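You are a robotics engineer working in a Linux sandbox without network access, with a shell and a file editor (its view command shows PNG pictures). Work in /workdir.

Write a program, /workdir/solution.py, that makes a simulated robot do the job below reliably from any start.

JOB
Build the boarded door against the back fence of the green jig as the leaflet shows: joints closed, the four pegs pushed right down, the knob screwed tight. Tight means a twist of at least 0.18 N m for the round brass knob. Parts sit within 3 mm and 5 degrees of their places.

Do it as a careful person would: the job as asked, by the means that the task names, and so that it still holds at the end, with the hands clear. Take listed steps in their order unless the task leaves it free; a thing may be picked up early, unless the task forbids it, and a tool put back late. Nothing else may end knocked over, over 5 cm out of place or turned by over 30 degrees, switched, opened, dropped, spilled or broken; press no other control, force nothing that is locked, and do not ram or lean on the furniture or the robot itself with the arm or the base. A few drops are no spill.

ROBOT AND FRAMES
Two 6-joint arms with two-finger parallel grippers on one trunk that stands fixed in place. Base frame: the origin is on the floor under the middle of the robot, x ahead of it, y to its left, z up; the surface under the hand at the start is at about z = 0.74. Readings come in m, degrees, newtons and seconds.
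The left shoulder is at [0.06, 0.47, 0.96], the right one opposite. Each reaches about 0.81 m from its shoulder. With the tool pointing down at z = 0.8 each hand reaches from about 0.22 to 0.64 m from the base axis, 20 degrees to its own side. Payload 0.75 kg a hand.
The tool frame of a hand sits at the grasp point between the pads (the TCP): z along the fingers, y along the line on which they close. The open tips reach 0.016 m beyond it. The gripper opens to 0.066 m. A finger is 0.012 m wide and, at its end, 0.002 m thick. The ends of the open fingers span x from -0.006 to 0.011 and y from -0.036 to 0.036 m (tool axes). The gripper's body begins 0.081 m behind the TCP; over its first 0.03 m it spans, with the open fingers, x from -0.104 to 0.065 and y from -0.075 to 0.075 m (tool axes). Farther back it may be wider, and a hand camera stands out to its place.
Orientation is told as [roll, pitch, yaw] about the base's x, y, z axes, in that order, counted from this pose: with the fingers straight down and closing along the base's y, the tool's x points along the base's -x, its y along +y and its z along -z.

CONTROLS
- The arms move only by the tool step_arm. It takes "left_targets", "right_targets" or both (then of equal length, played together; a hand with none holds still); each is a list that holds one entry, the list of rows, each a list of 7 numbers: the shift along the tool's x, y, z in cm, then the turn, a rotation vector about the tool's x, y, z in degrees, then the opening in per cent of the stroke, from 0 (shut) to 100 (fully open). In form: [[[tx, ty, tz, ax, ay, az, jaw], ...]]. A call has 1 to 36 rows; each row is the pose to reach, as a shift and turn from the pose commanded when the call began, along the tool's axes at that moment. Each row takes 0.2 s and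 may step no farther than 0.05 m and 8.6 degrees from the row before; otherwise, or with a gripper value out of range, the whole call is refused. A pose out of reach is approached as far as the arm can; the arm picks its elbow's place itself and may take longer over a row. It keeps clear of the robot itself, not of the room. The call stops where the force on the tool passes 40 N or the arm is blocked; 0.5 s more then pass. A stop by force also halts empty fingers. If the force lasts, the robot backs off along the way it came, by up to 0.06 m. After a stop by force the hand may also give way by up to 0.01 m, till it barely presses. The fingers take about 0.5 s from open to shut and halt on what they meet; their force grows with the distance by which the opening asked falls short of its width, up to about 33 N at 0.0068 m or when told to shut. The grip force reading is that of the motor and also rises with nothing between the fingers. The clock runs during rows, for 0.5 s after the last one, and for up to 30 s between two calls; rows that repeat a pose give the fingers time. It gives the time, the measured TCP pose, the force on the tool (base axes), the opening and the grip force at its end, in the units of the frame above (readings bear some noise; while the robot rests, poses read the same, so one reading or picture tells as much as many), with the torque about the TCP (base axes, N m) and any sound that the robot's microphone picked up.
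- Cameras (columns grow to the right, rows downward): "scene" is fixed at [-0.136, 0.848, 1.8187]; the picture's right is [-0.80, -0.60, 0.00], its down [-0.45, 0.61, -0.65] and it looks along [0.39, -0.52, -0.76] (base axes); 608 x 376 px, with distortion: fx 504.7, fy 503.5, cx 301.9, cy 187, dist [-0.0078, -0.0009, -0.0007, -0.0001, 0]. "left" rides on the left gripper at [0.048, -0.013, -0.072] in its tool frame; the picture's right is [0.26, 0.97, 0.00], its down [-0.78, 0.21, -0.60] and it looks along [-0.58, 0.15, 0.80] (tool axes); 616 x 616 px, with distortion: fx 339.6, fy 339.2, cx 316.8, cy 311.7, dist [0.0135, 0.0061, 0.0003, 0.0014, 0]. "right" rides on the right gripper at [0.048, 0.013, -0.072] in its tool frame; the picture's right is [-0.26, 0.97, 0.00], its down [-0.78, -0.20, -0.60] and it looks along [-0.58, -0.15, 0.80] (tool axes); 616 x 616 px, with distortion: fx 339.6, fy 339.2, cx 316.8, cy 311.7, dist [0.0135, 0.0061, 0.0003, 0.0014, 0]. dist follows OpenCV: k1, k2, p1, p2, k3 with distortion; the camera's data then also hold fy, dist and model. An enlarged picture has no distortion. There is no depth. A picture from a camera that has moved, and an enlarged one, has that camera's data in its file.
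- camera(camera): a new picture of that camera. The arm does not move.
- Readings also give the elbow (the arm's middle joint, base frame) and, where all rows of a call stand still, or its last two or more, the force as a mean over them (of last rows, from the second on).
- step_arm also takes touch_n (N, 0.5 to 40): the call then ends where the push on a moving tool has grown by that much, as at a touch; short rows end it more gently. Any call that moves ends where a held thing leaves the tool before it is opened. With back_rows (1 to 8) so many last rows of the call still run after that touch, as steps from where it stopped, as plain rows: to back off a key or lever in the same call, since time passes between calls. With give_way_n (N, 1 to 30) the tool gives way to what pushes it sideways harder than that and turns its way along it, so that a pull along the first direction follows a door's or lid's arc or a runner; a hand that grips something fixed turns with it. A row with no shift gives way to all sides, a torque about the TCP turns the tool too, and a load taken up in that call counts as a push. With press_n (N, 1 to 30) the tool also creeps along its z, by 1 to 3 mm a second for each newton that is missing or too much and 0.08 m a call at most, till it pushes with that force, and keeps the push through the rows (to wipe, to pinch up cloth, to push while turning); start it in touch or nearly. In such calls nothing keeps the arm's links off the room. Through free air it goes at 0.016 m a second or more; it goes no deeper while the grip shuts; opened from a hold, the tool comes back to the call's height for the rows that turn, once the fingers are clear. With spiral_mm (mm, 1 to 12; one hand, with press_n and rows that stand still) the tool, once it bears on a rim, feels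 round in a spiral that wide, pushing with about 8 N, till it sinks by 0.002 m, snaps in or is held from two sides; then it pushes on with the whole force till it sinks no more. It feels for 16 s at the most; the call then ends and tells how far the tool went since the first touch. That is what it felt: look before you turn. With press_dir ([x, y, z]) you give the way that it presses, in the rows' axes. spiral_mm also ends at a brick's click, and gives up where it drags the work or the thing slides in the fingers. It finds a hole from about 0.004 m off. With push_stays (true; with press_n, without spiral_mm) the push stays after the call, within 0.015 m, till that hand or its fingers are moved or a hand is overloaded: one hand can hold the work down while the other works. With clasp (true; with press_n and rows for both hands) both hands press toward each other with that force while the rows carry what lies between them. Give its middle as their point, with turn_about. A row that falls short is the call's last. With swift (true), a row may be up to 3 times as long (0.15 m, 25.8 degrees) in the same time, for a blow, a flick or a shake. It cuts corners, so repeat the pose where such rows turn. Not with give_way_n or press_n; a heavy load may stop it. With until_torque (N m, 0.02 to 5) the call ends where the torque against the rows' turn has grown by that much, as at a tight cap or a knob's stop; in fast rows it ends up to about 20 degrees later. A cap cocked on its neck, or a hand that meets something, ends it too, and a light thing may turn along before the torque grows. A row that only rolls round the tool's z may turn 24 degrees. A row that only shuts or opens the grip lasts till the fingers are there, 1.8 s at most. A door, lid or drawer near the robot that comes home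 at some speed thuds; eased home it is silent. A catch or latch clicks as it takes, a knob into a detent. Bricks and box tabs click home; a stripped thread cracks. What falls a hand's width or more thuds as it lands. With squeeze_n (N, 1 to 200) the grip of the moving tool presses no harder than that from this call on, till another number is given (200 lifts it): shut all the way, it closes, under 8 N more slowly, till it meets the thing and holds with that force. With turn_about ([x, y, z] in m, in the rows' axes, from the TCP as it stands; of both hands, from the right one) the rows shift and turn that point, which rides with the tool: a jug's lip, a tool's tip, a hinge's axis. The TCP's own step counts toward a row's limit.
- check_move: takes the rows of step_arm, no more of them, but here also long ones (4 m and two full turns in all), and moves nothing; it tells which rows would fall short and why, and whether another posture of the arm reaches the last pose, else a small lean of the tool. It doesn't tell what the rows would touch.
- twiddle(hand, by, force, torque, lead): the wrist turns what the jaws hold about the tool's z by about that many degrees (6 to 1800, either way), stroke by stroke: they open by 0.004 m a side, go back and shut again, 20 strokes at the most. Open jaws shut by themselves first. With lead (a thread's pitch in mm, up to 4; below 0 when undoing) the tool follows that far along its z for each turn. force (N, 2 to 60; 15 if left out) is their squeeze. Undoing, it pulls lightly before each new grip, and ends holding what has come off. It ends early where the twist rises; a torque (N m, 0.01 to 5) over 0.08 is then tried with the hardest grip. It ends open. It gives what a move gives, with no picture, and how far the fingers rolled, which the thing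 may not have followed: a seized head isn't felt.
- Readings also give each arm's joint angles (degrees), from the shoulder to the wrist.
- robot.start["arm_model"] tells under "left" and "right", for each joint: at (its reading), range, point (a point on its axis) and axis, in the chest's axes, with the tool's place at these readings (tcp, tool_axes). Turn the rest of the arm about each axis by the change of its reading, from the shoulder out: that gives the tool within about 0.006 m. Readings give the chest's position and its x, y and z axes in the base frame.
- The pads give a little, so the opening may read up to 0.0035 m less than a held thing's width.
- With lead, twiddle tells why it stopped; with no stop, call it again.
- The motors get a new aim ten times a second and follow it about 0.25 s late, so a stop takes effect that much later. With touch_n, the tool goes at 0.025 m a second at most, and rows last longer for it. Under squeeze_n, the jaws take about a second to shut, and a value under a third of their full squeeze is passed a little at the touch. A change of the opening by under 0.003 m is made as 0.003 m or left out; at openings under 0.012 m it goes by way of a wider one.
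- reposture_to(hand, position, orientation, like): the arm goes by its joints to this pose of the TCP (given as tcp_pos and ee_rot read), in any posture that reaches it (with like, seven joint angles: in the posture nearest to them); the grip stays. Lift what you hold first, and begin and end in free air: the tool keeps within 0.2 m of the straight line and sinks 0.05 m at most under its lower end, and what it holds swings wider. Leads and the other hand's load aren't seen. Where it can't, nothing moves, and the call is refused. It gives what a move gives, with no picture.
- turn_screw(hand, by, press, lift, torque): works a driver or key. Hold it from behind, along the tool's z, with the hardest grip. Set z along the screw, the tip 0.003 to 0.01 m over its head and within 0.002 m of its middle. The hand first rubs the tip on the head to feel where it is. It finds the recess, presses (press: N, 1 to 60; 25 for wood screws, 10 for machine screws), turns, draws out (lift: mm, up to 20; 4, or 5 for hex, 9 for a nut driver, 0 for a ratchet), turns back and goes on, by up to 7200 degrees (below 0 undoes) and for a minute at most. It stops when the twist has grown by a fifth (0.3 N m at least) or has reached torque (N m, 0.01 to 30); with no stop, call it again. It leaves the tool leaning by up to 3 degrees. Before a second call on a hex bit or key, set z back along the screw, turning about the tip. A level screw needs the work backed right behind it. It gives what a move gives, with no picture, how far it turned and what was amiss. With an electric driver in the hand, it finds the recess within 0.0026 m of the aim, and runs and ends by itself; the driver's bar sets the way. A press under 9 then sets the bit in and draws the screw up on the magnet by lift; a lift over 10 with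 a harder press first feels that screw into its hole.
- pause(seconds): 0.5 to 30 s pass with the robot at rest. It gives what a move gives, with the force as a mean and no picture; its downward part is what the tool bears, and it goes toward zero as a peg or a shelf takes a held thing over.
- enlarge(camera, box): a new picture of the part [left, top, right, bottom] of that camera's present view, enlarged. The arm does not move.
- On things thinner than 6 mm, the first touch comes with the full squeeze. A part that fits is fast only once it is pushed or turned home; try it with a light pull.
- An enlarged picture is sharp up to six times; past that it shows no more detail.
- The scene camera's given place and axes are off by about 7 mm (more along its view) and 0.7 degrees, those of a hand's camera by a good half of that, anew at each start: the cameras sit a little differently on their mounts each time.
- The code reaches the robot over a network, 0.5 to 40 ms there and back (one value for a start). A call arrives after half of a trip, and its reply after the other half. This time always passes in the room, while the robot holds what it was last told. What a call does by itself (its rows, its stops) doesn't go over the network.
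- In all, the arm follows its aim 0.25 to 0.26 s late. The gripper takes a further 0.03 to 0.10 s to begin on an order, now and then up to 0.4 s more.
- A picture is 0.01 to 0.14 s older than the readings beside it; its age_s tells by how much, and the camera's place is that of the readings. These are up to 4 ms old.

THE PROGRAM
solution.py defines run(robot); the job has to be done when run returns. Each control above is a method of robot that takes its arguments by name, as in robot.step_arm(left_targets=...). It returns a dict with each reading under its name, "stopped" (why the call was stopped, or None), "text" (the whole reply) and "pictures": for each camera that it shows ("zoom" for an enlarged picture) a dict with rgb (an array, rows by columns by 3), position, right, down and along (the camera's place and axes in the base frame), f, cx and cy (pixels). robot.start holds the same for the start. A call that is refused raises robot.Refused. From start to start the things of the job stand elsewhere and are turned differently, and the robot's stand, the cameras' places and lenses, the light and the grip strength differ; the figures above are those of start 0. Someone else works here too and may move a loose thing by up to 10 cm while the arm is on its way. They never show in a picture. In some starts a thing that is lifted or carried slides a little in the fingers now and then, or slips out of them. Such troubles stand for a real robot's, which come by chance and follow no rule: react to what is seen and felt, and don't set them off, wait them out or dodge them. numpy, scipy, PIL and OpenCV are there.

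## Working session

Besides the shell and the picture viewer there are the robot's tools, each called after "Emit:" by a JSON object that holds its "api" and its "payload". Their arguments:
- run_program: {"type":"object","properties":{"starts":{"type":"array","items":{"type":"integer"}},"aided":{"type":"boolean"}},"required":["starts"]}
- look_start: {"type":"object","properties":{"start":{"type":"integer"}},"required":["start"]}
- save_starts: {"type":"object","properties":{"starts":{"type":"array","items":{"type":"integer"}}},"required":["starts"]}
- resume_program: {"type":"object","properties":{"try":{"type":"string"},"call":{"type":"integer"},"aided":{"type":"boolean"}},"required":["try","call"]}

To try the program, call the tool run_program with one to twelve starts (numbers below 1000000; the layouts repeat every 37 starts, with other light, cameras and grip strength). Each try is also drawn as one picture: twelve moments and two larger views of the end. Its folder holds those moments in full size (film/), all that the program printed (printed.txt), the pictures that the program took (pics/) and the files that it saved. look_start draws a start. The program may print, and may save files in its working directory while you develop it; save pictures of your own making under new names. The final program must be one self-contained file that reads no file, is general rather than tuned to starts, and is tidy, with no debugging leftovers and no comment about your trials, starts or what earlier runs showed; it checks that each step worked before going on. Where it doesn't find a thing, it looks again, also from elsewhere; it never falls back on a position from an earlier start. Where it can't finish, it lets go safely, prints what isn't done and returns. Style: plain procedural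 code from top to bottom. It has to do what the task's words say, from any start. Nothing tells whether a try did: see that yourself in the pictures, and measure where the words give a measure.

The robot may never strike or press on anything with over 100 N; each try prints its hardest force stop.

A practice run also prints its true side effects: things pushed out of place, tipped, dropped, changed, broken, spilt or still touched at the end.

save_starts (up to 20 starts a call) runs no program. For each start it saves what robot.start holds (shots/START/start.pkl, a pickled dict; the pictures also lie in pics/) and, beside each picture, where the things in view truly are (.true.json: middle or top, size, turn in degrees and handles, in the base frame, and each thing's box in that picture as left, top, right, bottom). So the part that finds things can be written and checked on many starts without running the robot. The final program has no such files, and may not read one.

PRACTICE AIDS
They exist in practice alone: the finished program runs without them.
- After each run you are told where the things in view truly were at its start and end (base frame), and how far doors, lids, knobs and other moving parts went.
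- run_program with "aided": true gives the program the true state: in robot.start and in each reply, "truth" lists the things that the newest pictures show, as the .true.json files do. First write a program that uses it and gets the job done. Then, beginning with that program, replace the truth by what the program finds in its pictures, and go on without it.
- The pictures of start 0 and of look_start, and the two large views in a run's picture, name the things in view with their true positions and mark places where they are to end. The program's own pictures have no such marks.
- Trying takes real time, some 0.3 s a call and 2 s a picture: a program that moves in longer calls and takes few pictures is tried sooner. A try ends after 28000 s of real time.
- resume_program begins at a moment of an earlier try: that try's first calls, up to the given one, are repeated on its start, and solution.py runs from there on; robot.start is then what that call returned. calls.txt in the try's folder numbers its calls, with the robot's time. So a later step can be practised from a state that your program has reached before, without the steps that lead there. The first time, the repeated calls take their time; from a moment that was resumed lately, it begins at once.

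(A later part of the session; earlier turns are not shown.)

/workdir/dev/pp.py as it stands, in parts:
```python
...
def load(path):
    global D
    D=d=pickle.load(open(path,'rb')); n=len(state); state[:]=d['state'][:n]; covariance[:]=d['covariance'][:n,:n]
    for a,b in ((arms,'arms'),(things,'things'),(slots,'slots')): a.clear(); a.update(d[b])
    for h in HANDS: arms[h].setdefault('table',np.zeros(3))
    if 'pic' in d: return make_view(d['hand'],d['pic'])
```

```bash
cd /workdir; cat src/60_search.py src/65_survey.py src/90_job.py
```

```text
# ------------------------------------------------------------ finding things
# Glances at the table are drawn into charts, seen from above.  A chart suggests
# where a thing is, and a close look at its edges confirms that.

CELL = 2 * MM
CORNER = np.array([0.14, -0.76])
CELLS = CORNER + CELL * np.dstack(np.mgrid[:360, :780])
DOT = dict(size=np.zeros(3), solids=[prism(circle(0, 0, 2.5), 0, 1)])


def in_jig(x, y, z=0.0, yaw=0.0):
    """A pose given in millimetres and degrees in the jig's axes."""
    return pose_of('jig') @ frame(np.array([x, y, z]) * MM, rz(yaw * DEG))


def jig_place(name, point=(0, 0, 0)):
    """Where a point of a thing is, in millimetres in the jig's axes."""
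    return apply(inverse(pose_of('jig')) @ pose_of(name), np.array(point) * MM) / MM


def sight_of(glance, points):
    """The pixels of these points in a glance, and how well it shows each."""
    camera = camera_of(glance)
    seen = apply(inverse(camera), points)
    pixels, distance = project(glance, seen), np.linalg.norm(seen, axis=-1)
    steep = (camera[2, 3] - points[..., 2]) / distance
    return pixels, (lookup(glance['clear'], pixels) * ramp(steep, 0.3, 0.8)
                    * (seen[..., 2] > 0.03) * 0.33 / distance)


def fill(image, corners, value):
    hull = cv2.convexHull((16 * corners).clip(-1e5, 1e5).round().astype(np.int32))
    cv2.fillConvexPoly(image, hull, value, shift=4)


def known_solids():
    """The colour and the corners of each solid that stands on the table, the low ones first."""
    solids = [(solid['colour'] or SHAPES[name]['colour'], apply(pose_of(name), solid['corners']))
              for name in things if not things[name]['held_by'] for solid in SHAPES[name]['solids']]
    return sorted(solids, key=lambda solid: solid[1][:, 2].max())


def unexplained(colour):
    """The glances, less those parts where a known thing could pass for that colour."""
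    alike = [corners + 5 * MM * np.sign(corners - corners.mean(0)) for own, corners in known_solids()
             if own in (colour, 'fence', 'brass', 'warm') or (colour == 'warm' and own != 'green')]
    rest = [dict(glance, clear=glance['clear'].copy()) for glance in glances]
    for glance in rest:
        to_camera = inverse(camera_of(glance))
        for corners in alike:
            seen = apply(to_camera, corners)
            if seen[:, 2].max() > 0.03:
                fill(glance['clear'], project(glance, seen), 0)
    return rest


def colour_at(views, colour, points):
    """From -1 to 1: do the views show that colour at these points?  0 if unseen."""
    total = weight = 0
    for view in views:
        pixels, share = sight_of(view, points)
        total = total + share * (lookup(view[colour], pixels) / np.float32(127.5) - 1)
        weight = weight + share
    return total / np.maximum(weight, 0.6)


def track_others(view, name=None):
    """Track all things but one; a bar on the table may have been pushed aside."""
    others = [other for other in things if other != name]
    seen = track(view, others)
    for other in others:
        if (other in BARS and other not in seen and pose_of(other)[2, 3] < TABLE + 3 * MM
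                and in_sight(view, other) >= 60):
            track_best(view, other, [(None, lying(5, 4)), (None, lying(14, 9))], 0.75)


def sweep(middle, reach):
    """Look over the table around a point until it has been seen from two sides."""
    spots = np.array([in_jig(x, y, 0)[:3, 3] for x in range(-290, 200, 40) for y in range(-570, 520, 40)
                      if x < 60 or abs(y) > 200])
    spots = spots[np.linalg.norm(spots[:, :2] - middle[:2], axis=1) < reach]
    wanted = np.full(len(spots), 1.1) - sum(sight_of(glance, spots)[1] for glance in glances)
    for _ in range(16):
        if (wanted > 0.5).sum() <= 0.02 * len(spots):
            break
        near = np.linalg.norm(spots[:, None] - spots, axis=2) < 0.17
        left_first = 1 + 0.8 * spots[:, 1]
        patch = near[np.argmax(near @ wanted.clip(0, 1) * left_first)] & (wanted > 0)
        view = look_at(spots[patch], 0.33)
        track_others(view)
        wanted -= np.maximum(sight_of(glances[-1], spots)[1], 0.3 * patch)


def grown(image, cells):
    return cv2.dilate(image, cv2.getStructuringElement(cv2.MORPH_ELLIPSE, (2 * cells + 1,) * 2))


def relief(tallest=34 * MM):
    """For each cell, the height of the table or of the known things up to that tall."""
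    heights = np.full(CELLS.shape[:2], TABLE, np.float32)
    for _, corners in known_solids():
        if corners[:, 2].max() < TABLE + tallest:
            fill(heights, (corners[:, 1::-1] - CORNER[::-1]) / CELL, corners[:, 2].max())
    return heights


def height_in(heights, points):
    """What a chart of heights gives under these points."""
    rows, columns = ((points[:, :2] - CORNER) / CELL).round().clip(0, np.array(heights.shape) - 1).astype(int).T
    return heights[rows, columns].astype(float)


def chart(colour, rise):
    """Where that colour is, so high over the ground, apart from the known things."""
    picture = colour_at(unexplained(colour), colour, np.dstack([CELLS, relief() + rise]))
    if 'jig' in things:
        x, y = (CELLS - pose_of('jig')[:2, 3]).transpose(2, 0, 1)
        picture[(x < -0.33) | (y < -0.64) | (y > 0.55)] = -1
    return picture.astype(np.float32)


def best_places(picture, shape, yaws, count):
    """The merits, places and yaws at which a shape's footprint fits a chart best."""
    half = int(max(np.linalg.norm(solid['corners'], axis=1).max() for solid in shape['solids']) / CELL) + 9
    merits, turns, places = np.full(picture.shape, -9.0), np.zeros(picture.shape), []
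    for yaw in yaws:
        inside = np.zeros((2 * half + 1,) * 2, np.float32)
        for solid in shape['solids']:
            fill(inside, (solid['corners'] @ rz(yaw).T)[:, 1::-1] / CELL + half, 1)
        rim = grown(inside, 7) - grown(inside, 2)
        merit = cv2.filter2D(picture, -1, inside / inside.sum() - 0.6 * rim / rim.sum(),
                             borderType=cv2.BORDER_CONSTANT)
        turns[merit > merits] = yaw
        merits = np.maximum(merits, merit)
    for _ in range(count):
        cell = np.unravel_index(merits.argmax(), merits.shape)
        places.append((merits[cell], *CELLS[cell], turns[cell]))
        merits[np.linalg.norm(CELLS - CELLS[cell], axis=2) < 15 * MM + 0.2 * shape['size'][0]] = -9
    return places


def flat_guesses(name):
    """Likely poses of a thing that lies flat."""
    shape = SHAPES[name]
    places = best_places(chart(shape['colour'], shape['size'][2]), shape, np.arange(0, 180, 3) * DEG, 3)
    return [frame([x, y, height_in(relief(), np.array([[x, y]]))[0]], rz(yaw))
            for merit, x, y, yaw in places if merit > 0.4]


# Points on a peg or the knob and points beside it: across it and along it, in millimetres.
PROBES = {
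    'peg': ([(0, z) for z in (4.3, 9.4, 14.4, 19.4, 24.5, 29, 33)], [(12, 25), (-12, 25), (0, 45), (0, -9)]),
    'knob': ([(0, 3), (0, 12), (0, 20), (0, 27), (5, 4), (-5, 4), (11, 22), (-11, 22)],
             [(13, 4), (-13, 4), (13, 11), (-13, 11), (19, 22), (-19, 22), (0, 37), (0, -7)]),
}


def upright_or_fallen(name, spot):
    """The merit and pose at which the glances best show a peg or the knob near a spot."""
    (width, _, length), colour = SHAPES[name]['size'], SHAPES[name]['colour']
    count = 5000
    tilt = np.where(RANDOM.random(count) < 0.25, 0, RANDOM.uniform(25, 110, count).clip(0, 90)) * DEG
    bearing = RANDOM.uniform(0, 2 * np.pi, count)
    axes = np.c_[np.sin(tilt) * np.cos(bearing), np.sin(tilt) * np.sin(bearing), np.cos(tilt)]
    across = np.c_[-np.sin(bearing), np.cos(bearing), np.zeros(count)]
    feet = spot[:2] + RANDOM.normal(0, 2.5 * MM, (count, 2))
    feet -= axes[:, :2] * RANDOM.uniform(0, length, (count, 1))
    ground = height_in(relief(), feet)
    sunk = (name in PEGS) & (np.abs(ground - TABLE - 18 * MM) < MM) & (tilt == 0)
    lift = 5 * np.sin(tilt) if name in PEGS else np.maximum(8 * np.sin(tilt), 14 * np.sin(tilt) - 17 * np.cos(tilt))
    feet = np.c_[feet, ground + (lift - 12 * sunk) * MM]
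    on, beside = (feet[:, None] + MM * np.array(probes) @ np.stack([across, axes], 1)
                  for probes in PROBES[name.split()[0]])
    seen, around = colour_at(unexplained(colour), colour, on), colour_at(glances, colour, beside)
    seen[sunk, :2] = seen[sunk, 2:4]
    merit = seen.mean(1) - 0.1 * around[:, -2:].sum(1) + 0.1 * (tilt == 0)
    merit -= 0.3 * around[:, :2].max(1) if name in PEGS else 0.5 * around[:, :-2].mean(1)
    best = np.argsort(-merit)[:8]
    best = best[axes[best] @ axes[best[0]] > 0.95]
    return merit[best[0]], pointing(feet[best].mean(0), unit(axes[best].mean(0)))


def small_guesses(name):
    """Likely poses of a peg or the knob."""
    width, _, length = SHAPES[name]['size']
    spots = [place[1:3] for rise in (0.7 * length, 0.35 * length, 0.5 * width)
             for place in best_places(chart(SHAPES[name]['colour'], rise), DOT, [0], 4)]
    guesses = []
    for merit, pose in sorted((upright_or_fallen(name, np.array(spot)) for spot in spots),
                              key=lambda guess: -guess[0]):
        if merit > 0.3 and all(np.linalg.norm((pose - other)[:3, 3]) > 2 * width for other in guesses):
            guesses.append(pose)
    return guesses[:4]


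def guesses_for(name):
    """Likely poses of a thing; the rose and the knob are first sought on their block's posts."""
    guesses = []
    for x in (-30, 30) if name in ('rose', 'knob') and 'knob block' in things else ():
        pose = pose_of('knob block') @ frame([x * MM, 0, 26 * MM])
        rim = apply(pose, [(*point, SHAPES[name]['size'][2] / MM - 3) for point in circle(0, 0, 11)] * np.array(MM))
        taken = any(np.linalg.norm((pose_of(other) - pose)[:3, 3]) < 0.02 for other in ('rose', 'knob') if other in things)
        guesses.append((-1 if taken else colour_at(glances, 'warm', rim).mean(), x, pose))
    guesses = [pose for merit, _, pose in sorted(guesses, reverse=True) if merit > 0]
    return guesses + (small_guesses(name) if name in (*PEGS, 'knob') else flat_guesses(name))


def shade(view, name, points):
    """How light points of a thing are, given in millimetres; nan where they are hidden."""
    seen = apply(scene_in(view, [name])[0][1], np.reshape(points, (-1, 3)) * MM)
    pixels = project(view, seen)
    shown = (lookup(view['clear'], pixels) > 0.9) & (cast(seen, scene_in(view, things))[0] > 1)
    light = np.log(lookup(view['rgb'], pixels).clip(0).mean(1) + 3)
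    return np.where(shown, light, np.nan).reshape(np.shape(points)[:-1])


def typical(values):
    return np.nanmedian(values) if np.isfinite(values).mean() > 0.3 else 0.0


def side_evidence(view, name):
    """Above zero where the view shows the holes or the groove on the side they are drawn on."""
    if 'stile' in name:
        mirrored, holes = shade(view, name, [[(x + dx, y, 20) for x in (-110, 110) for dx in (-2, 0, 2)]
                                             for y in (-6, 6)])
        return typical(mirrored - holes)
    side = np.sign(inverse(scene_in(view, [name])[0][1])[1, 3])
    top, lip, groove = shade(view, name, [[(x, 20 * side, z) for x in range(-50, 51, 5)]
                                          for z in (17.5, 15, 11.8)])
    return side * (typical(lip - groove) - 0.045) if np.isfinite(top + groove).mean() > 0.3 else 0.0


def lay_flat(name, height, doubt):
    pose = pose_of(name)
    anchor(name, frame([*pose[:2, 3], height], rz(heading(pose))), doubt)


def turn_round(name, turn, doubt):
    anchor(name, pose_of(name) @ turn, doubt)


def find_side(name, view):
    """Turn the drawing of a stile or a rail the way the part itself lies."""
    evidence = side_evidence(view, name) if 'stile' in name else 0.0
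    for count, side in enumerate((1, -1, 1, -1)):
        if abs(evidence) > 0.15 or (count == 2 and abs(evidence) > 0.05):
            break
        face = apply(pose_of(name), [(x * MM, 20 * side * MM, 15 * MM) for x in (-60, 0, 60)])
        view = (look_at(face, 0.17, 35 * DEG, heading(pose_of(name)) + side * np.pi / 2)
                if 'rail' in name else look_at(corners_of(name), 0.22))
        if track(view, [name]):
            evidence += side_evidence(view, name)
    note('side', name, evidence * 100, count)
    if evidence < 0:
        turn_round(name, frame(axes=rz(np.pi)), lying(1.5, 1))


def find_point(name):
    """Turn the drawing of a fallen peg end for end if that fits it better."""
    swap, doubt, evidence = frame(SHAPES[name]['size'] * UP, rx(np.pi)), spread(1.5, 2), 0.0
    for _ in range(3):
        view = look_at(corners_of(name), 0.13, 60 * DEG)
        for sign in (1, -1):
            evidence += sign * measure(view, [name])['found'][0]
            turn_round(name, swap, doubt)
        if abs(evidence) > 0.2:
            break
    note('point', name, evidence * 100)
    if evidence < 0:
        turn_round(name, swap, doubt)


def ways_to_rest(name, guess):
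    """Merits, poses and doubts to try for a large thing: flat, propped up, rolled, or on its edge."""
    half = frame(SHAPES[name]['size'][2] / 2 * UP)
    rolled = [(0, 6), (0, 20), (25, 18), (-25, 18), (50, 16), (-50, 16), (90, 10), (-90, 10)]
    return [(0, guess, lying(5, 2.5))] + [
        (-0.18, raised(guess @ half @ frame(axes=rx(roll * DEG)) @ inverse(half), rise * MM),
         spread(7, np.array([9, 5, 5]))) for roll, rise in (rolled if name in BARS else rolled[:1])]


def refined(view, name, ways, shrink):
    """The best of these ways to rest, each fitted to one more view and credited with that fit."""
    fitted = []
    for merit, pose, doubt in ways:
        anchor(name, pose, doubt)
        fit = measure(view, [name]) if in_sight(view, name) >= 20 else None
        gain = fit['found'][0] - 0.003 * fit['surprise'] if fit else 0
        fitted.append((merit + gain, pose @ twist(fit['step']), shrink * doubt) if gain > 0.55
                      else (merit + 0.55, pose, doubt))
    return sorted(fitted, key=lambda way: -way[0])[:6]


def confirm_large(name, guess):
    """Look closely at a guess; unless the thing plainly lies flat there, look from both sides too."""
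    ways = ways_to_rest(name, guess)
    anchor(name, *ways[0][1:])
    for count, bearing in enumerate((None, heading(guess) + np.pi / 2, heading(guess) - np.pi / 2)):
        view = look_at(corners_of(name), 0.12 + 0.4 * SHAPES[name]['size'][0], 65 * DEG, bearing)
        track_others(view, name)
        if track_best(view, name, [(guess, lying(5, 2.5))], 0.85):
            break
        ways = refined(view, name, ways, 0.7 if count else 0.4)
        anchor(name, *ways[0][1:])
        note('ways', name, ['%.2f/%.0f' % (way[0], np.arccos(way[1][2, 2].clip(-1, 1)) / DEG) for way in ways])
        if ways[0][0] < (0, 1.12, 1.95)[count]:
            return False
    else:
        under = apply(pose_of(name), SHAPES[name]['solids'][0]['corners'] * [1, 1, 0])
        if name not in BARS or under[:, 2].max() < guess[2, 3] + 6 * MM:
            lay_flat(name, guess[2, 3], lying(3, 1.5))
        track(view, [name])
    if ('stile' in name or 'rail' in name) and pose_of(name)[2, 2] > 0.4:
        find_side(name, view)
    return True


def ways_to_lie(name, guess):
    """Poses and doubts to try for a small thing; a fallen knob may point another way."""
    if guess[2, 2] > 0.99:
        return [(guess, lying(3, 0))] + [(raised(guess, 3 * MM), spread(3, 10))] * (name == 'rose')
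    middle = frame(apply(guess, SHAPES[name]['size'] * UP / 2))
    return [(middle @ frame(axes=rz(turn * DEG)) @ inverse(middle) @ guess, spread(3, np.array([10, 10, 0])))
            for turn in ([0] if name in PEGS else [0, 180, 40, -40])]


def track_small(view, name, options):
    """Track a peg, the rose or the knob; a fit that lies sunk in something is a false one."""
    before, size = (state.copy(), covariance.copy(), things[name]), SHAPES[name]['size']
    faint = name == 'knob' and pose_of(name)[2, 2] < 0.9
    if (track_best(view, name, options, 0.58 if faint else 0.7)
            and gaps(apply(pose_of(name), [0.75 * size * UP]), obstacles([name]))[0] > 0.15 * size.min()):
        return True
    state[:], covariance[:], things[name] = before
    return False


def confirm_small(name, guess):
    """Look at a guess from several sides: do two views in a row show the thing there?"""
    middle, hit = apply(guess, SHAPES[name]['size'] * UP / 2), False
    for count in range(5):
        view = look_at(middle + 20 * MM * np.r_[np.eye(3), -np.eye(3)], 0.15, 55 * DEG)
        track_others(view, name)
        if hit and track_small(view, name, [(None, spread(0, 0)), (None, spread(1.5, 6))]):
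            if name in PEGS and pose_of(name)[2, 2] < 0.95:
                find_point(name)
            return True
        things.pop(name, None)
        merit, better = (1 - 0.3 * count, guess) if name == 'rose' else upright_or_fallen(name, middle)
        anchor(name, better, lying(3, 0))
        standing = ways_to_lie(name, guess) if name == 'knob' and guess[2, 2] > 0.99 else []
        hit = merit > 0.3 and track_small(view, name, standing + ways_to_lie(name, better))
        if count and not hit and merit < 0.3 + 0.25 * count:
            break
    return False


def find(name):
    """Find a thing: in the latest glances, else near where it last was, else anywhere."""
    lost = name in things
    middle = pose_of(name if lost else 'jig')[:3, 3]
    for reach in (0.2, 0.35, 2) if lost else (0, 2, 2):
        things.pop(name, None)
        if reach:
            glances.clear()
            sweep(middle, reach)
        for guess in guesses_for(name):
            if (confirm_small if name in (*PEGS, 'rose', 'knob') else confirm_large)(name, guess):
                return
            del things[name]
    raise Trouble('the %s cannot be found' % name)


def find_again(name):
    """Find a thing that may not be where it was; its block may have been moved with it."""
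    if name in BARS and name in things and pose_of(name)[2, 3] < PLATE + 3 * MM:
        view = look_at(corners_of(name), 0.24)
        track(view, ['jig'])
        if track_best(view, name, [(None, lying(2, 1)), (None, lying(6, 5))], 0.75):
            return
    block = 'peg block' if name in PEGS else 'knob block' if name in ('rose', 'knob') else None
    lost = [name]
    if block in things and not track(look_at(corners_of(block), 0.2), [block]):
        to_block = inverse(pose_of(block))
        riders = [other for other in (*PEGS, 'knob', 'rose') if other in things
                  and np.all(np.abs(to_block @ pose_of(other))[:2, 3] < SHAPES[block]['size'][:2] / 2)]
        for rider in riders:
            del things[rider]
        lost = [block] + riders + lost * (name not in riders)
    for other in lost:
        find(other)


def find_jig():
    plate = dict(SHAPES['jig'], solids=[prism(rect(-265, 0, -140, 140), 0, 1)])
    for hand in HANDS:
        for x, y, z in ((0.38, 0.12, 1.0), (0.34, 0.2, 1.08), (0.4, 0.05, 1.05)):
            travel(hand, frame([x, y * SIDE[hand], z], rz(-15 * DEG * SIDE[hand]) @ ry(20 * DEG) @ DOWN), 0.02)
            view = look(hand)
            if hand == 'left' or 'jig' not in things:
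                _, x, y, _ = best_places(chart('green', PLATE - TABLE), plate, [0], 1)[0]
                anchor('jig', frame([x, y, PLATE]), lying(25, 2))
                if not track(view, ['jig'], 0.65):
                    del things['jig']
                    continue
            elif not track(view, ['jig'], 0.65):
                continue
            for steep in (55, 75):
                track(look_at(corners_of('jig'), 0.3, steep * DEG, hands=[hand]), ['jig'])
            break
    if 'jig' not in things:
        raise Trouble('the jig cannot be found')


def find_leaflet():
    """Find the leaflet behind the jig, to keep clear of it."""
    picture = np.minimum(1, 2.5 * chart('warm', 12 * MM) + 1.5)
    x, y = (CELLS - pose_of('jig')[:2, 3]).transpose(2, 0, 1)
    picture[(x < 0.02) | (x > 0.18) | (np.abs(y) > 0.4)] = 0
    _, x, y, yaw = best_places(picture, SHAPES['leaflet'], np.arange(-14, 15) * DEG, 1)[0]
    guess = frame([x, y, TABLE], rz(yaw))
    for _ in range(3):
        things.pop('leaflet', None)
        view = look_at(apply(guess, [(0, y, 0) for y in (-0.24, -0.18, 0, 0.18, 0.24)]), 0.36, 50 * DEG)
        track(view, list(things))
        anchor('leaflet', guess, spread(np.array([10, 30, 0.1]), np.array([0.05, 0.05, 1.5])))
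        if track(view, ['leaflet'], 0.55):
            break


def swap_names(one, other):
    poses = pose_of(one), pose_of(other)
    anchor(one, poses[1], lying(2, 1))
    anchor(other, poses[0], lying(2, 1))


def survey():
    """Find the jig and all that stands about it; a small part that does not show is sought in its turn."""
    find_jig()
    sweep(pose_of('jig')[:3, 3], 2)
    for name in [*SHAPES, *BARS]:
        try:
            if name not in things:
                find_leaflet() if name == 'leaflet' else find(name)
        except FAILURES as trouble:
            print('While looking about, %s.' % trouble)
            things.pop(name, None)
            free_hands()
    if any(name not in things for name in BARS):
        raise Trouble('a part of the door is missing')
    stud = [colour_at(glances, 'wood', apply(pose_of(name), np.outer([26, 29, 32], UP) * MM)).mean()
            for name in ('plain stile', 'studded stile')]
    note('stud', np.array(stud) * 100)
    if stud[0] < stud[1]:
        swap_names('plain stile', 'studded stile')
    for one, other in (('left rail', 'right rail'), ('first pale board', 'last pale board')):
        if jig_place(one)[1] < jig_place(other)[1]:
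            swap_names(one, other)


# ------------------------------------------------------------------- the job

def put_down(hand, name):
    """Set a thing down that is still in the fingers after a step has failed."""
    place = things[name]['taken_from']
    if name in BARS and pose_of(name)[2, 3] > PLATE + 5 * MM:
        travel(hand, holding_at(hand, name, raised(place, 20 * MM)))
        glide(hand, holding_at(hand, name, place), 5 * MM)
    elif name not in BARS and not near_seat(name):
        set_down(hand, name, place if fallen(place) else in_jig(-234, 70 * SIDE[hand]))


def free_hands():
    """Put down what the hands hold and bring both to rest."""
    for hand in sorted(HANDS, key=lambda hand: -off_by(hand, rest_pose(hand))):
        call('pause', seconds=1)
        for name in held_by(hand):
            width = width_in(hand, name)
            try:
                if arms[hand]['opening'] > width - 5 * MM:
                    put_down(hand, name)
            except FAILURES as trouble:
                print('While putting down the %s, %s.' % (name, trouble))
            if held_by(hand):
                let_go(hand, name, width + 8 * MM, lying(5, 5))
        if arms[hand]['jaw'] == 0:
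            set_jaws(hand, arms[hand]['opening'] + 6 * MM)
        glide(hand, raised(tool_pose(hand), 40 * MM), 10 * MM)
        cruise(hand, rest_pose(hand))
        wake(hand)


def locate(name):
    """See where a thing has got to after a failure; a round one may have stayed on its seat."""
    if name not in BARS:
        loosen_door(lying(4, 1))
        near = name in things and np.linalg.norm(pose_of(name)[:3, 3] - seat_of(name)) < 35 * MM
        if near and see_on_seat(name) < np.inf:
            return
    find_again(name)


def persist(step, name):
    """Do a step with a thing; after a failure, find the thing again and start the step anew."""
    bumps.clear()
    failures = 0
    while failures < 7:
        try:
            if failures:
                free_hands()
            if failures or name not in things:
                locate(name)
            return step(name)
        except FAILURES as trouble:
            print('The %s takes another try: %s.' % (name, trouble))
            failures += 1 if name in things else 3
    raise Trouble('the %s could not be fitted' % name)


def close_door():
    """Press the finished door against the back fence, and measure that it is there."""
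    for _ in range(3):
        for side in (1, -1):
            close_joints(side)
        loosen_door(lying(4, 1))
        inspect('studded stile')
        if shortfalls('studded stile').max() < 2:
            return
    raise Trouble('the door does not lie against the back fence')


STEPS = ([(fit_bar, name) for name in BARS] + [(fit_peg, name) for name in PEGS]
         + [(fit_rose, 'rose'), (fit_knob, 'knob')])


def run(robot):
    link['robot'], to_do = robot, list(STEPS)
    for hand in HANDS:
        start_arm(hand, robot.start)
    try:
        for hand in HANDS:
            wake(hand)
        survey()
        while to_do:
            persist(*to_do[0])
            del to_do[0]
        close_door()
        print('The door is built.')
    except FAILURES as trouble:
        print('Stopped, because %s.  Not fitted: %s.' % (trouble, ', '.join(name for _, name in to_do) or 'nothing'))
    try:
        free_hands()
    except FAILURES as trouble:
        print('The hands are not at rest: %s.' % trouble)
```

```bash
cd /workdir; cat src/20_shapes.py; cat dev/wrap.py dev/x5.py dev/y2.py
```

```text
# --------------------------------------------------- drawings of the things
# A part has its origin under its middle and its length along x.  Mortises and
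# grooves are on its +y side.

def rect(x0, x1, y0, y1):
    return [(x0, y0), (x1, y0), (x1, y1), (x0, y1)]


def circle(x, y, radius, count=16):
    turns = np.arange(count) * 2 * np.pi / count
    return [(x + radius * np.cos(a), y + radius * np.sin(a)) for a in turns]


def prism(outline, bottom, top, colour=None):
    """A convex solid: the normals and offsets of its faces, and its corners."""
    corners = np.array(outline, float)
    sides = np.roll(corners, -1, 0) - corners
    normals = unit(np.c_[sides[:, 1], -sides[:, 0], np.zeros(len(sides))])
    normals *= np.sign(normals[0, :2] @ (corners[0] - corners.mean(0)))
    offsets = np.r_[(normals[:, :2] * corners).sum(1), top, -bottom]
    return dict(normals=np.r_[normals, [UP, -UP]], offsets=offsets * MM, colour=colour,
                corners=np.array([(*corner, z) for z in (top, bottom) for corner in corners]) * MM)


def path(outline, z):
    return [((*a, z), (*b, z)) for a, b in zip(outline, outline[1:])]


def loop(outline, z):
    return path(outline + outline[:1], z)


def posts(outline, bottom, top):
    return [((*corner, bottom), (*corner, top)) for corner in outline]


def block(outline, bottom, top):
    return (loop(outline, bottom) + loop(outline, top)
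            + posts(outline, bottom, top))


def lathe(profile):
    """Points on a convex turned body, given as (radius, height) pairs."""
    return MM * np.array([(*point, z) for radius, z in profile
                          for point in circle(0, 0, radius, 48)])


def along_lines(lines, pitch):
    """Evenly spaced points on straight lines, and the lines' directions."""
    points, ways = [np.zeros((0, 3))], [np.zeros((0, 3))]
    for start, end in np.array(lines, float):
        count = max(1, round(np.linalg.norm(end - start) / pitch))
        shares = (np.arange(count)[:, None] + 0.5) / count
        points.append(start + shares * (end - start))
        ways.append(np.tile(unit(end - start), (count, 1)))
    return np.vstack(points) * MM, np.vstack(ways)


def drawing(colour, size, solids, lines, turned=(), pitch=3):
    points, ways = along_lines(lines, pitch)
    return dict(colour=colour, size=np.array(size) * MM, solids=solids,
                points=points, ways=ways, turned=list(turned))


def draw_stile(studded):
    body = rect(-130, 130, -20, 20)
    lines = block(body, 0, 20)
    for x in (-110, 110):
        lines += loop(circle(x, 5, 4.9), 20)
        mouth = [(a, 20, z) for a, z in rect(x - 13, x + 13, 5.5, 14.5)]
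        lines += list(zip(mouth, mouth[1:] + mouth[:1]))
    stud = [lathe([(3, 20), (3, 34), (2, 35)])] if studded else []
    return drawing('wood', (260, 40, 20), [prism(body, 0, 20)], lines, stud)


def draw_rail():
    body = rect(-60, 60, -20, 20)
    solids = [prism(body, 0, 20)]
    lines = loop(body, 0) + loop(body, 20) + posts(body[:2], 0, 20)
    lines += path(body[2:], 6.3) + path(body[2:], 13.7)
    for end in (-1, 1):
        tenon = [(end * x, y) for x, y in ((60, -12), (87, -12), (90, -9),
                                           (90, 9), (87, 12), (60, 12))]
        solids.append(prism(tenon, 6.7, 13.3))
        lines += loop(tenon, 13.3) + path(tenon, 6.7)
        lines += loop(circle(end * 75, 0, 5), 13.3)
    return drawing('wood', (180, 40, 20), solids, lines)


def draw_board(colour):
    body = [(-89.4, -17.5), (-87, -20), (87, -20), (89.4, -17.5)]
    body += [(-x, -y) for x, y in body]
    top = rect(-89.4, 89.4, -17.7, 17.7)
    lines = loop(body, 0) + path(body[1:3], 13.8) + path(body[5:7], 13.8)
    lines += path(top[1:3], 16) + path([top[3], top[0]], 16)
    for end in (-1, 1):
        lines += path([(end * 89.4, -20), (end * 96.2, -20)], 11.3)
        lines += path([(end * 89.4, 20), (end * 96.2, 20)], 11.3)
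        for z in (7, 13):
            lines += path([(end * 96.2, -17), (end * 96.2, 17)], z)
    solids = [prism(body, 0, 13.8), prism(top, 0, 16), prism(rect(-96.2, 96.2, -17, 17), 7, 13),
              prism(rect(-96.2, 96.2, -20, 20), 8.7, 11.3)]
    return drawing(colour, (192, 40, 16), solids, lines)


def draw_jig():
    """The origin is on the plate, at the middle of the back fence's face."""
    plate, back = rect(-265, 19.5, -152, 152), rect(0, 19.5, -152, 152)
    solids = [prism(plate, -12, 0), prism(back, 0, 14.6, 'fence')]
    lines = block(plate, -12, 0) + loop(back, 14.6) + posts(back, 0, 14.6)
    lines += path([(0, -131), (0, 131)], 0)
    for side in (-1, 1):
        fence = [(x, side * y) for x, y in ((0, 130.8), (-120, 130.8), (-140.3, 136.2),
                                            (-140.3, 151.5), (0, 151.5))]
        solids.append(prism(fence, 0, 7.7, 'fence'))
        lines += path(fence, 7.7) + path(fence[:4], 0) + posts(fence[2:4], 0, 7.7)
    return drawing('green', (285, 304, 15), solids, lines, pitch=4)


def draw_stand(length, width, posts_at=()):
    body = rect(-length / 2, length / 2, -width / 2, width / 2)
    solids = [prism(body, 0, 18)] + [prism(circle(x, 0, 7.5), 18, 25.8, 'wood') for x in posts_at]
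    return drawing('green', (length, width, 18), solids, block(body, 0, 18))


def draw_leaflet():
    """A sheet that leans back by 27 degrees; the origin is under its lower edge."""
    wedge = prism(rect(0, 193, -210, 210), 0, 265)
    wedge['normals'] = np.r_[wedge['normals'], [(-0.891, 0, 0.454)]]
    wedge['offsets'] = np.r_[wedge['offsets'], 0]
    wedge['corners'][:4, 0] = 135 * MM
    lines = path([(190, -210), (0, -210), (0, 210), (190, 210)], 0)
    lines += [((0, y, 0), (135, y, 265)) for y in (-210, 210)]
    return drawing('warm', (193, 420, 265), [wedge], lines, pitch=6)


# The corners of a finger at its tip and 40 mm behind it, in the tool's axes.
FINGER_TIP = MM * np.array([(-1.34, 0.17, 16), (8.29, 0.17, 16),
                            (8.29, 1.97, 16), (-1.34, 1.97, 16)])
FINGER_ROOT = MM * np.array([(-15.3, 3.94, -24), (17.5, 4.32, -24),
                             (16.59, 18.84, -24), (-15.3, 12, -24)])


def finger(opening, side, share):
    """The section of a finger at that share of the way from tip to root."""
    corners = FINGER_TIP + share * (FINGER_ROOT - FINGER_TIP)
    return (corners + [0, 0.49 * opening, 0]) * [1, side, 1]


PEGS = ('peg 1', 'peg 2', 'peg 3', 'peg 4')
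PEG = drawing('dark', (10, 10, 36), [prism(circle(0, 0, 4.6, 8), 4, 35)], [],
              [lathe([(3.3, 0), (5, 4.6), (5, 35.2), (4.2, 36)])])
ROSE = drawing('brass', (32, 32, 5), [prism(circle(0, 0, 15.7), 0, 5)], loop(circle(0, 0, 3.3), 5),
               [lathe([(16, 0), (16, 5)])], pitch=1.5)
KNOB = drawing('brass', (28, 28, 30),
               [prism(circle(0, 0, 7.7), 0, 17), prism(circle(0, 0, 13.7), 17, 26.7)], [],
               [lathe([(8, 0), (8, 17)]), lathe([(14, 17), (14, 26.7), (12, 28.3), (8, 29.2), (3, 30.2)])])
SHAPES = {
    'jig': draw_jig(),
    'plain stile': draw_stile(False), 'studded stile': draw_stile(True),
    'left rail': draw_rail(), 'right rail': draw_rail(), 'dark board': draw_board('dark'),
    'leaflet': draw_leaflet(),
    'first pale board': draw_board('pale'), 'last pale board': draw_board('pale'),
    'peg block': draw_stand(136, 40), 'knob block': draw_stand(116, 48, (-30, 30)),
    'knob': KNOB, 'rose': ROSE, **{name: PEG for name in PEGS},
}



# ======================= development wrapper =======================
import pickle, time, os
np.set_printoptions(precision=1, suppress=True, linewidth=200)
DEV = dict(calls=0, pics=0, t=0, truth={})
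def ab(n): return ''.join(w[0] for w in n.split())
def note(*a): trace('#', *a)
def trace(*a):
    with open('trace.txt', 'a') as f: print('c%d t%.0f' % (DEV['calls'], DEV['t']), *[('%.1f' % x if isinstance(x, float) else x) for x in a], file=f)
_call = call
def call(control, **k):
    r = _call(control, **k); DEV['calls'] += 1; DEV['t'] = r.get('t', DEV['t'])
    if control == 'camera':
        DEV['pic'] = r['pictures'][k['camera']]
        for t in r.get('truth') or []: DEV['truth'][len(DEV['truth'])] = t
        DEV['seen'] = r.get('truth')
    if r.get('stopped'): trace('STOP', r['stopped'])
    for l in r['text'].split('\n'):
        if 'sound' in l.lower() or 'heard' in l.lower(): trace(l)
    DEV['reply'] = r
    if DEV['calls'] > DEV.get('limit', 1400): raise RuntimeError('too many calls')
    return r
def snapshot():
    return dict(state=state.copy(), covariance=covariance.copy(), arms=arms, things=things, slots=slots, rnd=RANDOM.bit_generator.state, calls=DEV['calls'], memory=globals().get('memory'))
def restore(d):
    state[:] = d['state']; covariance[:] = d['covariance']; RANDOM.bit_generator.state = d['rnd']
    for a, b in ((arms, 'arms'), (things, 'things'), (slots, 'slots')): a.clear(); a.update(d[b])
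    if d.get('memory') is not None: memory.clear(); memory.update(d['memory'])
    DEV['calls'] = d['calls']
def door_truth():
    T = {}
    for t in DEV.get('seen') or []:
        c = apply(inverse(pose_of('jig')), t['centre']) / MM
        if ('stile' in t['name'] or 'rail' in t['name']) and abs(c[1]) < 130: T[ab(t['name']) + '+-'[int(c[1] < -50)]] = round(c[0], 1)
    return ' '.join('%s%.0f' % i for i in T.items())
def checkpoint(tag):
    d = snapshot(); d['recent'] = []
    pickle.dump(d, open('cp_%s.pkl' % tag.replace(' ', '_'), 'wb')); trace('# done', tag, door_truth())
def overlay(view, scale=1.3):
    im = cv2.resize(view['rgb'].clip(0, 255).astype(np.uint8), None, fx=scale, fy=scale, interpolation=cv2.INTER_CUBIC)
    sc = scene_in(view, things)
    for s, C in sc:
        for u, v in (visible_edges(view, s, C, sc)[1] + .5) * scale - .5: cv2.circle(im, (int(u * 16), int(v * 16)), 10, (255, 0, 255), -1, cv2.LINE_AA, 4)
    return np.ascontiguousarray(im[::-1, ::-1, ::-1])
_look = look
def look(hand):
    v = _look(hand); DEV['pics'] += 1; v['n'] = DEV['calls']
    d = snapshot(); d['arms'] = {h: {k: x for k, x in a.items() if k != 'window'} for h, a in arms.items()}
    d['covariance'] = d['covariance'].astype(np.float64)
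    pickle.dump(dict(d, hand=hand, pic=DEV['pic'], seen=DEV['seen']), open('look%04d.pkl' % v['n'], 'wb'))
    return v
_measure = measure
def measure(view, names):
    f = _measure(view, names); trace('  v%d' % view.get('n', 0), ' '.join('%s:%.2f' % (ab(n), x) for n, x in zip(names, f['found'])), '/%.0f' % f['surprise']); return f
_track = track
def track(view, *a, **k):
    r = _track(view, *a, **k); cv2.imwrite('o%04d.jpg' % view.get('n', 0), overlay(view))
    if DEV.get('seen') and view.get('n') == DEV['calls']:
        out = []
        for n in r:
            if n == 'jig': continue
            c = apply(pose_of(n), SHAPES[n]['size'][2] / 2 * UP); t = min(DEV['seen'], key=lambda t: np.linalg.norm(c[:2] - t['centre'][:2]))
            if np.linalg.norm(c[:2] - t['centre'][:2]) < .015: out.append('%s(%.1f,%.1f)' % (ab(n), *((c - t['centre'])[:2] / MM)))
        if out: trace('    err', *out)
    return r
_track_best = track_best
def track_best(view, name, *a, **k):
    r = _track_best(view, name, *a, **k); cv2.imwrite('o%04d.jpg' % view.get('n', 0), overlay(view)); return r
_glide = glide
def glide(h, T, *a, **k):
    _glide(h, T, *a, **k)
    trace('glide', h, T[:3, 3] / MM, 'miss', (tool_pose(h)[:3, 3] - T[:3, 3]) / MM, np.linalg.norm(untwist(inverse(T) @ tool_pose(h))[3:]) / DEG, 'F', arms[h]['force'], 'o', arms[h]['opening'] / MM)
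def truth_poses(truth):
    out={}; pegs=list(PEGS); jy = pose_of('jig')[1, 3]
    for t in truth:
        c=np.array(t['centre']); y=t['yaw']*DEG; n=t['name']; p=np.r_[c[:2],t['foot_top_z'][0]]
        if n=='plain stile': out[n]=frame(p,rz(y+np.pi))
        elif n=='studded stile': out[n]=frame(p,rz(y))
        elif n=='door rail': out['left rail' if c[1]>jy else 'right rail']=frame(p,rz(y-np.pi/2))
        elif n=='dark door board': out['dark board']=frame(p,rz(y))
        elif n=='pale door board': out['first pale board' if c[1]>jy else 'last pale board']=frame(p,rz(y))
        elif n in('peg block','knob block'): out[n]=frame(p,rz(y))
        elif n=='walnut peg' and t['tilt']==0: out[pegs.pop(0)]=frame(p)
        elif n=='brass knob rose' and 'rose' in SHAPES: out['rose']=frame(p)
        elif n=='round brass knob' and 'knob' in SHAPES: out['knob']=frame(p)
    return out
def seen_truth(): return list({(t['name'], tuple(t['centre'])): t for t in DEV['truth'].values()}.values())
def report(names):
    note(' '.join('%s(%.1f,%.1f,%.1f)' % (ab(n), *jig_place(n)[:2], wrap(heading(pose_of(n)) - heading(pose_of('jig'))) / DEG) for n in names))
def resume(robot, path):
    link['robot'] = robot; d = pickle.load(open('/workdir/runs/' + path, 'rb')); restore(d); glances[:] = d['recent']
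_send = send
def send(h, aims):
    try: _send(h, aims)
    finally:
        with open('sends.pkl', 'ab') as f:
            a = arms[h]; pickle.dump(dict(n=DEV['calls'], hand=h, aim=aims[-1], q=a['q'], F=a['force'], M=a['moment'], ways=a.get('ways'), learnt=a['learnt'].copy()), f)
def resume_look(robot, run, n):
    link['robot'] = robot; w = pickle.load(open('/workdir/runs/%s/cp_survey.pkl' % run, 'rb'))['arms']
    restore(pickle.load(open('/workdir/runs/%s/look%04d.pkl' % (run, n), 'rb')))
    for h in HANDS: arms[h]['window'] = w[h]['window']
    DEV['limit'] = DEV['calls'] + 450

def vs_truth(names):
    TR = seen_truth(); out = []
    for n in names:
        if n not in things or n == 'jig' or not TR: continue
        P = pose_of(n); c = apply(P, SHAPES[n]['size'][2] / 2 * UP + [.0965 * (n == 'leaflet'), 0, 0]); t = min(TR, key=lambda t: np.linalg.norm(c[:2] - t['centre'][:2]))
        y = {'plain stile': 180, 'studded stile': 0, 'door rail': -90}.get(t['name']); e = np.linalg.norm(c[:2] - t['centre'][:2]) / MM
        bad = (y is not None and abs(wrap(heading(P) - (t['yaw'] + y) * DEG)) > 1) or ('stile' in n and n != t['name'])
        out.append('%s%.0f%s' % (ab(n), e, '!!' * int(bad)))
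    return ' '.join(out)
_survey = survey
def survey():
    _survey(); checkpoint('survey'); print('  ', vs_truth(things), 'pics', DEV['pics'], 'cpu %.0f' % time.process_time(), 'MB', resource.getrusage(resource.RUSAGE_SELF).ru_maxrss // 1024)
import resource
_persist = persist
def persist(step, name):
    trace('=====', name); _persist(step, name); checkpoint(name)

def vs_truth(names):
    TR = seen_truth(); out = []
    for n in names:
        if n not in things or n == 'jig' or not TR: continue
        P = pose_of(n); c = apply(P, SHAPES[n]['size'][2] / 2 * UP + [.0965 * (n == 'leaflet'), 0, 0]); t = min(TR, key=lambda t: np.linalg.norm(c[:2] - t['centre'][:2]))
        y = {'plain stile': 180, 'studded stile': 0, 'door rail': -90}.get(t['name']); e = np.linalg.norm(c[:2] - t['centre'][:2]) / MM
        bad = (y is not None and abs(wrap(heading(P) - (t['yaw'] + y) * DEG)) > 1) or ('stile' in n and n != t['name'])
        out.append('%s%.0f%s' % (ab(n), e, '!!' * int(bad)))
    return ' '.join(out)
_survey = survey
def survey():
    _survey(); checkpoint('survey'); print('  ', vs_truth(things), 'pics', DEV['pics'], 'cpu %.0f' % time.process_time(), 'MB', resource.getrusage(resource.RUSAGE_SELF).ru_maxrss // 1024)
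import resource
_persist = persist
def persist(step, name):
    trace('=====', name); _persist(step, name); checkpoint(name)

import random
DROP = {}; LOSE = {}
_follow = follow
def follow(hand, path, *a, **k):
    held = [n for n in held_by(hand) if n in DROP]
    if held and len(path) > 9 and np.linalg.norm((tool_pose(hand, path[-1]) - tool_pose(hand))[:2, 3]) > 0.06 and pose_of(held[0])[2, 3] > TABLE + .04:
        n = held[0]; share = DROP.pop(n); k0 = max(1, int(share * len(path)))
        LOSE.update(on=True, rows=len(path[:k0 + 3]))
        try: _follow(hand, path[:k0 + 3], *a, **k)
        finally: LOSE.clear()
        arms[hand]['jaw'] = 50 * MM; where = jig_place(n); call('pause', seconds=1); set_jaws(hand, 0)
        print('DROP', n, where, DEV['calls']); trace('DROP', n, where)
        raise Trouble('dropped')
    _follow(hand, path, *a, **k)
_call2 = call
def call(control, **k):
    if LOSE and control == 'step_arm':
        key = [x for x in k if x.endswith('_targets')][0]; rows = k[key][0]; LOSE['rows'] -= len(rows)
        if LOSE['rows'] <= 0 or len(rows) < 20:
            for r in rows[-3:]: r[6] = 75.0
    return _call2(control, **k)
_persist2 = persist
def persist(step, name):
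    if name not in BARS: return
    _persist2(step, name); print('  done', name, DEV['calls'])
_run = run
def run(robot):
    rnd = random.Random(str(robot.start['left_tcp_pos']) + 'c')
    for n in BARS: DROP[n] = rnd.uniform(0.1, 0.75)
    DEV['limit'] = 1700
    _run(robot)
```

```bash
cd /workdir; cp -r src src_bak8; python3 - <<'E'
import pickle
s=pickle.load(open('shots/0/start.pkl','rb'))
m=s['arm_model']['left']
print(m if not isinstance(m,dict) else {k:(v if k!='joints' else [(j['range']) for j in v]) for k,v in m.items()})
E
cat src/30_filter.py; cat sh.py
```

```text
{'at': [52.33, 19.58, 0.0, 65.79, 0.07, 95.89, 52.15], 'range': [[-175.0, 175.0], [-104.0, 70.0], [0.0, 0.0], [2.0, 178.0], [-175.0, 175.0], [-105.0, 126.0], [-175.0, 175.0]], 'point': [[0.06, 0.47, -0.048], [0.06, 0.47, 0.0], [0.06, 0.47, 0.0], [0.1557, 0.346, 0.2627], [0.2776, 0.1882, 0.2788], [0.3385, 0.1093, 0.2869], [0.337, 0.111, 0.1822]], 'axis': [[0.0, 0.0, -1.0], [0.7916, 0.6111, 0.0], [0.0, 0.0, 0.0], [0.7916, 0.6111, 0.0], [-0.6091, 0.789, -0.0807], [0.7916, 0.611, -0.0012], [0.0143, -0.0167, 0.9998]], 'slides': [False, False, False, False, False, False, False], 'tcp': [0.3357, 0.1126, 0.0872], 'tool_axes': [[-0.9999, 0.0023, 0.0136], [0.0025, 0.9999, 0.0166], [-0.0135, 0.0167, -0.9998]]}
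# -------------------------------------------------------- the Kalman filter
# The state comes in slots of six numbers.  An arm has four: the offsets of its
# joints, of its base and of its camera, and a flex that changes as it moves.
# A thing has one: its offset from the pose at which it was last anchored.

SLOTS = 8 + len(SHAPES)
FLEX = spread(0.8, 0.22)
state = np.zeros(6 * SLOTS)
covariance = np.zeros((6 * SLOTS, 6 * SLOTS))
arms, things, slots = {}, {}, {}


def slot(key):
    first = 6 * slots.setdefault(key, len(slots))
    return slice(first, first + 6)


def reset_slot(key, deviations):
    part = slot(key)
    state[part] = covariance[part] = covariance[:, part] = 0
    covariance[part, part] = np.diag(deviations ** 2)


def loosen(key, deviations):
    covariance[slot(key), slot(key)] += np.diag(deviations ** 2)


def start_arm(hand, reply):
    seen = reply['pictures'][hand]
    u, _, v = np.linalg.svd(np.c_[seen['right'], seen['down'], seen['along']])
    tool = read_pose(reply, hand)
    arms[hand] = dict(q=joints(hand, tool), flexed_at=joints(hand, tool),
                      mount=inverse(tool) @ frame(seen['position'], u @ v),
                      opening=reply[hand + '_opening'], jaw=STROKE, table=np.zeros(3))
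    reset_slot((hand, 'joints'), np.array([1.3, 1, 1.4, 3, 2.2, 2.6]) * DEG)
    reset_slot((hand, 'base'), spread(np.array([6, 3, 3]), 0.1))
    reset_slot((hand, 'camera'), spread(4, 0.4))
    reset_slot((hand, 'flex'), FLEX)


def let_flex(hand):
    """Forget as much of the flex as the arm's travel since then warrants."""
    arm, part = arms[hand], slot((hand, 'flex'))
    travel = np.linalg.norm((arm['q'] - arm['flexed_at']) * [1, 1, 1, .5, .5, .3])
    keep = np.exp(-travel / (50 * DEG))
    arm['flexed_at'] = arm['q']
    state[part] *= keep
    covariance[part] *= keep
    covariance[:, part] *= keep
    loosen((hand, 'flex'), FLEX * np.sqrt(1 - keep ** 2))


def tool_pose(hand, q=None):
    """Where the tool truly is when the joints read q."""
    q = arms[hand]['q'] if q is None else q
    return (twist(state[slot((hand, 'base'))])
            @ forward(hand, q + state[slot((hand, 'joints'))])
            @ twist(state[slot((hand, 'flex'))]))


def readings_for(hand, pose):
    """What the joints read when the tool truly is at this pose."""
    bare = (inverse(twist(state[slot((hand, 'base'))])) @ pose
            @ inverse(twist(state[slot((hand, 'flex'))])))
    return joints(hand, bare) - state[slot((hand, 'joints'))]


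def mount(hand):
    return arms[hand]['mount'] @ twist(state[slot((hand, 'camera'))])


def camera_of(view):
    return tool_pose(view['hand'], view['q']) @ mount(view['hand'])


def anchor(name, pose, deviations, held_by=None):
    """Say where a thing is; a held one rides with the tool from now on."""
    if held_by:
        pose = inverse(tool_pose(held_by)) @ pose
    things[name] = dict(pose=pose, held_by=held_by)
    reset_slot(name, deviations)


def fasten(name, pose, deviations, base):
    """Say where a thing is on another one, whose error it shares."""
    anchor(name, pose, deviations)
    offset, part, other = inverse(pose_of(base)) @ pose, slot(name), slot(base)
    carried = linearise(lambda: pose_of(base) @ offset, [base])[:, other]
    covariance[part] += carried @ covariance[other]
    covariance[:, part] += covariance[:, other] @ carried.T


def pose_of(name):
    thing = things[name]
    pose = thing['pose'] @ twist(state[slot(name)])
    return tool_pose(thing['held_by']) @ pose if thing['held_by'] else pose


def linearise(function, keys):
    """The Jacobian of a pose that depends on these slots of the state."""
    pose, jacobian = function(), np.zeros((6, len(state)))
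    for key in keys:
        for i in range(slot(key).start, slot(key).stop):
            state[i] += 1e-6
            jacobian[:, i] = untwist(inverse(pose) @ function()) / 1e-6
            state[i] -= 1e-6
    return jacobian


def absorb(jacobian, information, pull):
    """Update the filter with a measured pose, given in information form."""
    shared = covariance @ jacobian.T
    gain = shared @ np.linalg.inv(np.eye(len(pull)) + information @ jacobian @ shared)
    state[:] += gain @ pull
    covariance[:] -= gain @ information @ shared.T
    covariance[:] = (covariance + covariance.T) / 2


import sys,cv2,numpy as np,glob
d=glob.glob('/workdir/runs/%s_*'%sys.argv[1])[0] if '_' not in sys.argv[1] else '/workdir/runs/'+sys.argv[1]
ims=[]
for a in sys.argv[2:]:
    if a[0]=='r':
        import pickle; im=pickle.load(open('%s/look%04d.pkl'%(d,int(a[1:])),'rb'))['pic']['rgb'][::-1,::-1,::-1]; im=cv2.resize(im,(801,801),interpolation=cv2.INTER_CUBIC)
    else: im=cv2.imread('%s/o%04d.jpg'%(d,int(a)))
    cv2.putText(im,a,(5,25),0,.8,(0,255,255),2); ims.append(im)
n=len(ims); cols=n if n<=3 else (2 if n==4 else 3 if n<=6 else 4); s=min(801,1600//cols)
ims=[cv2.resize(i,(s,s),interpolation=cv2.INTER_AREA) for i in ims]; ims+=[np.zeros_like(ims[0])]*(-n%cols)
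cv2.imwrite('/tmp/s.png',np.vstack([np.hstack(ims[i:i+cols]) for i in range(0,len(ims),cols)]))
```

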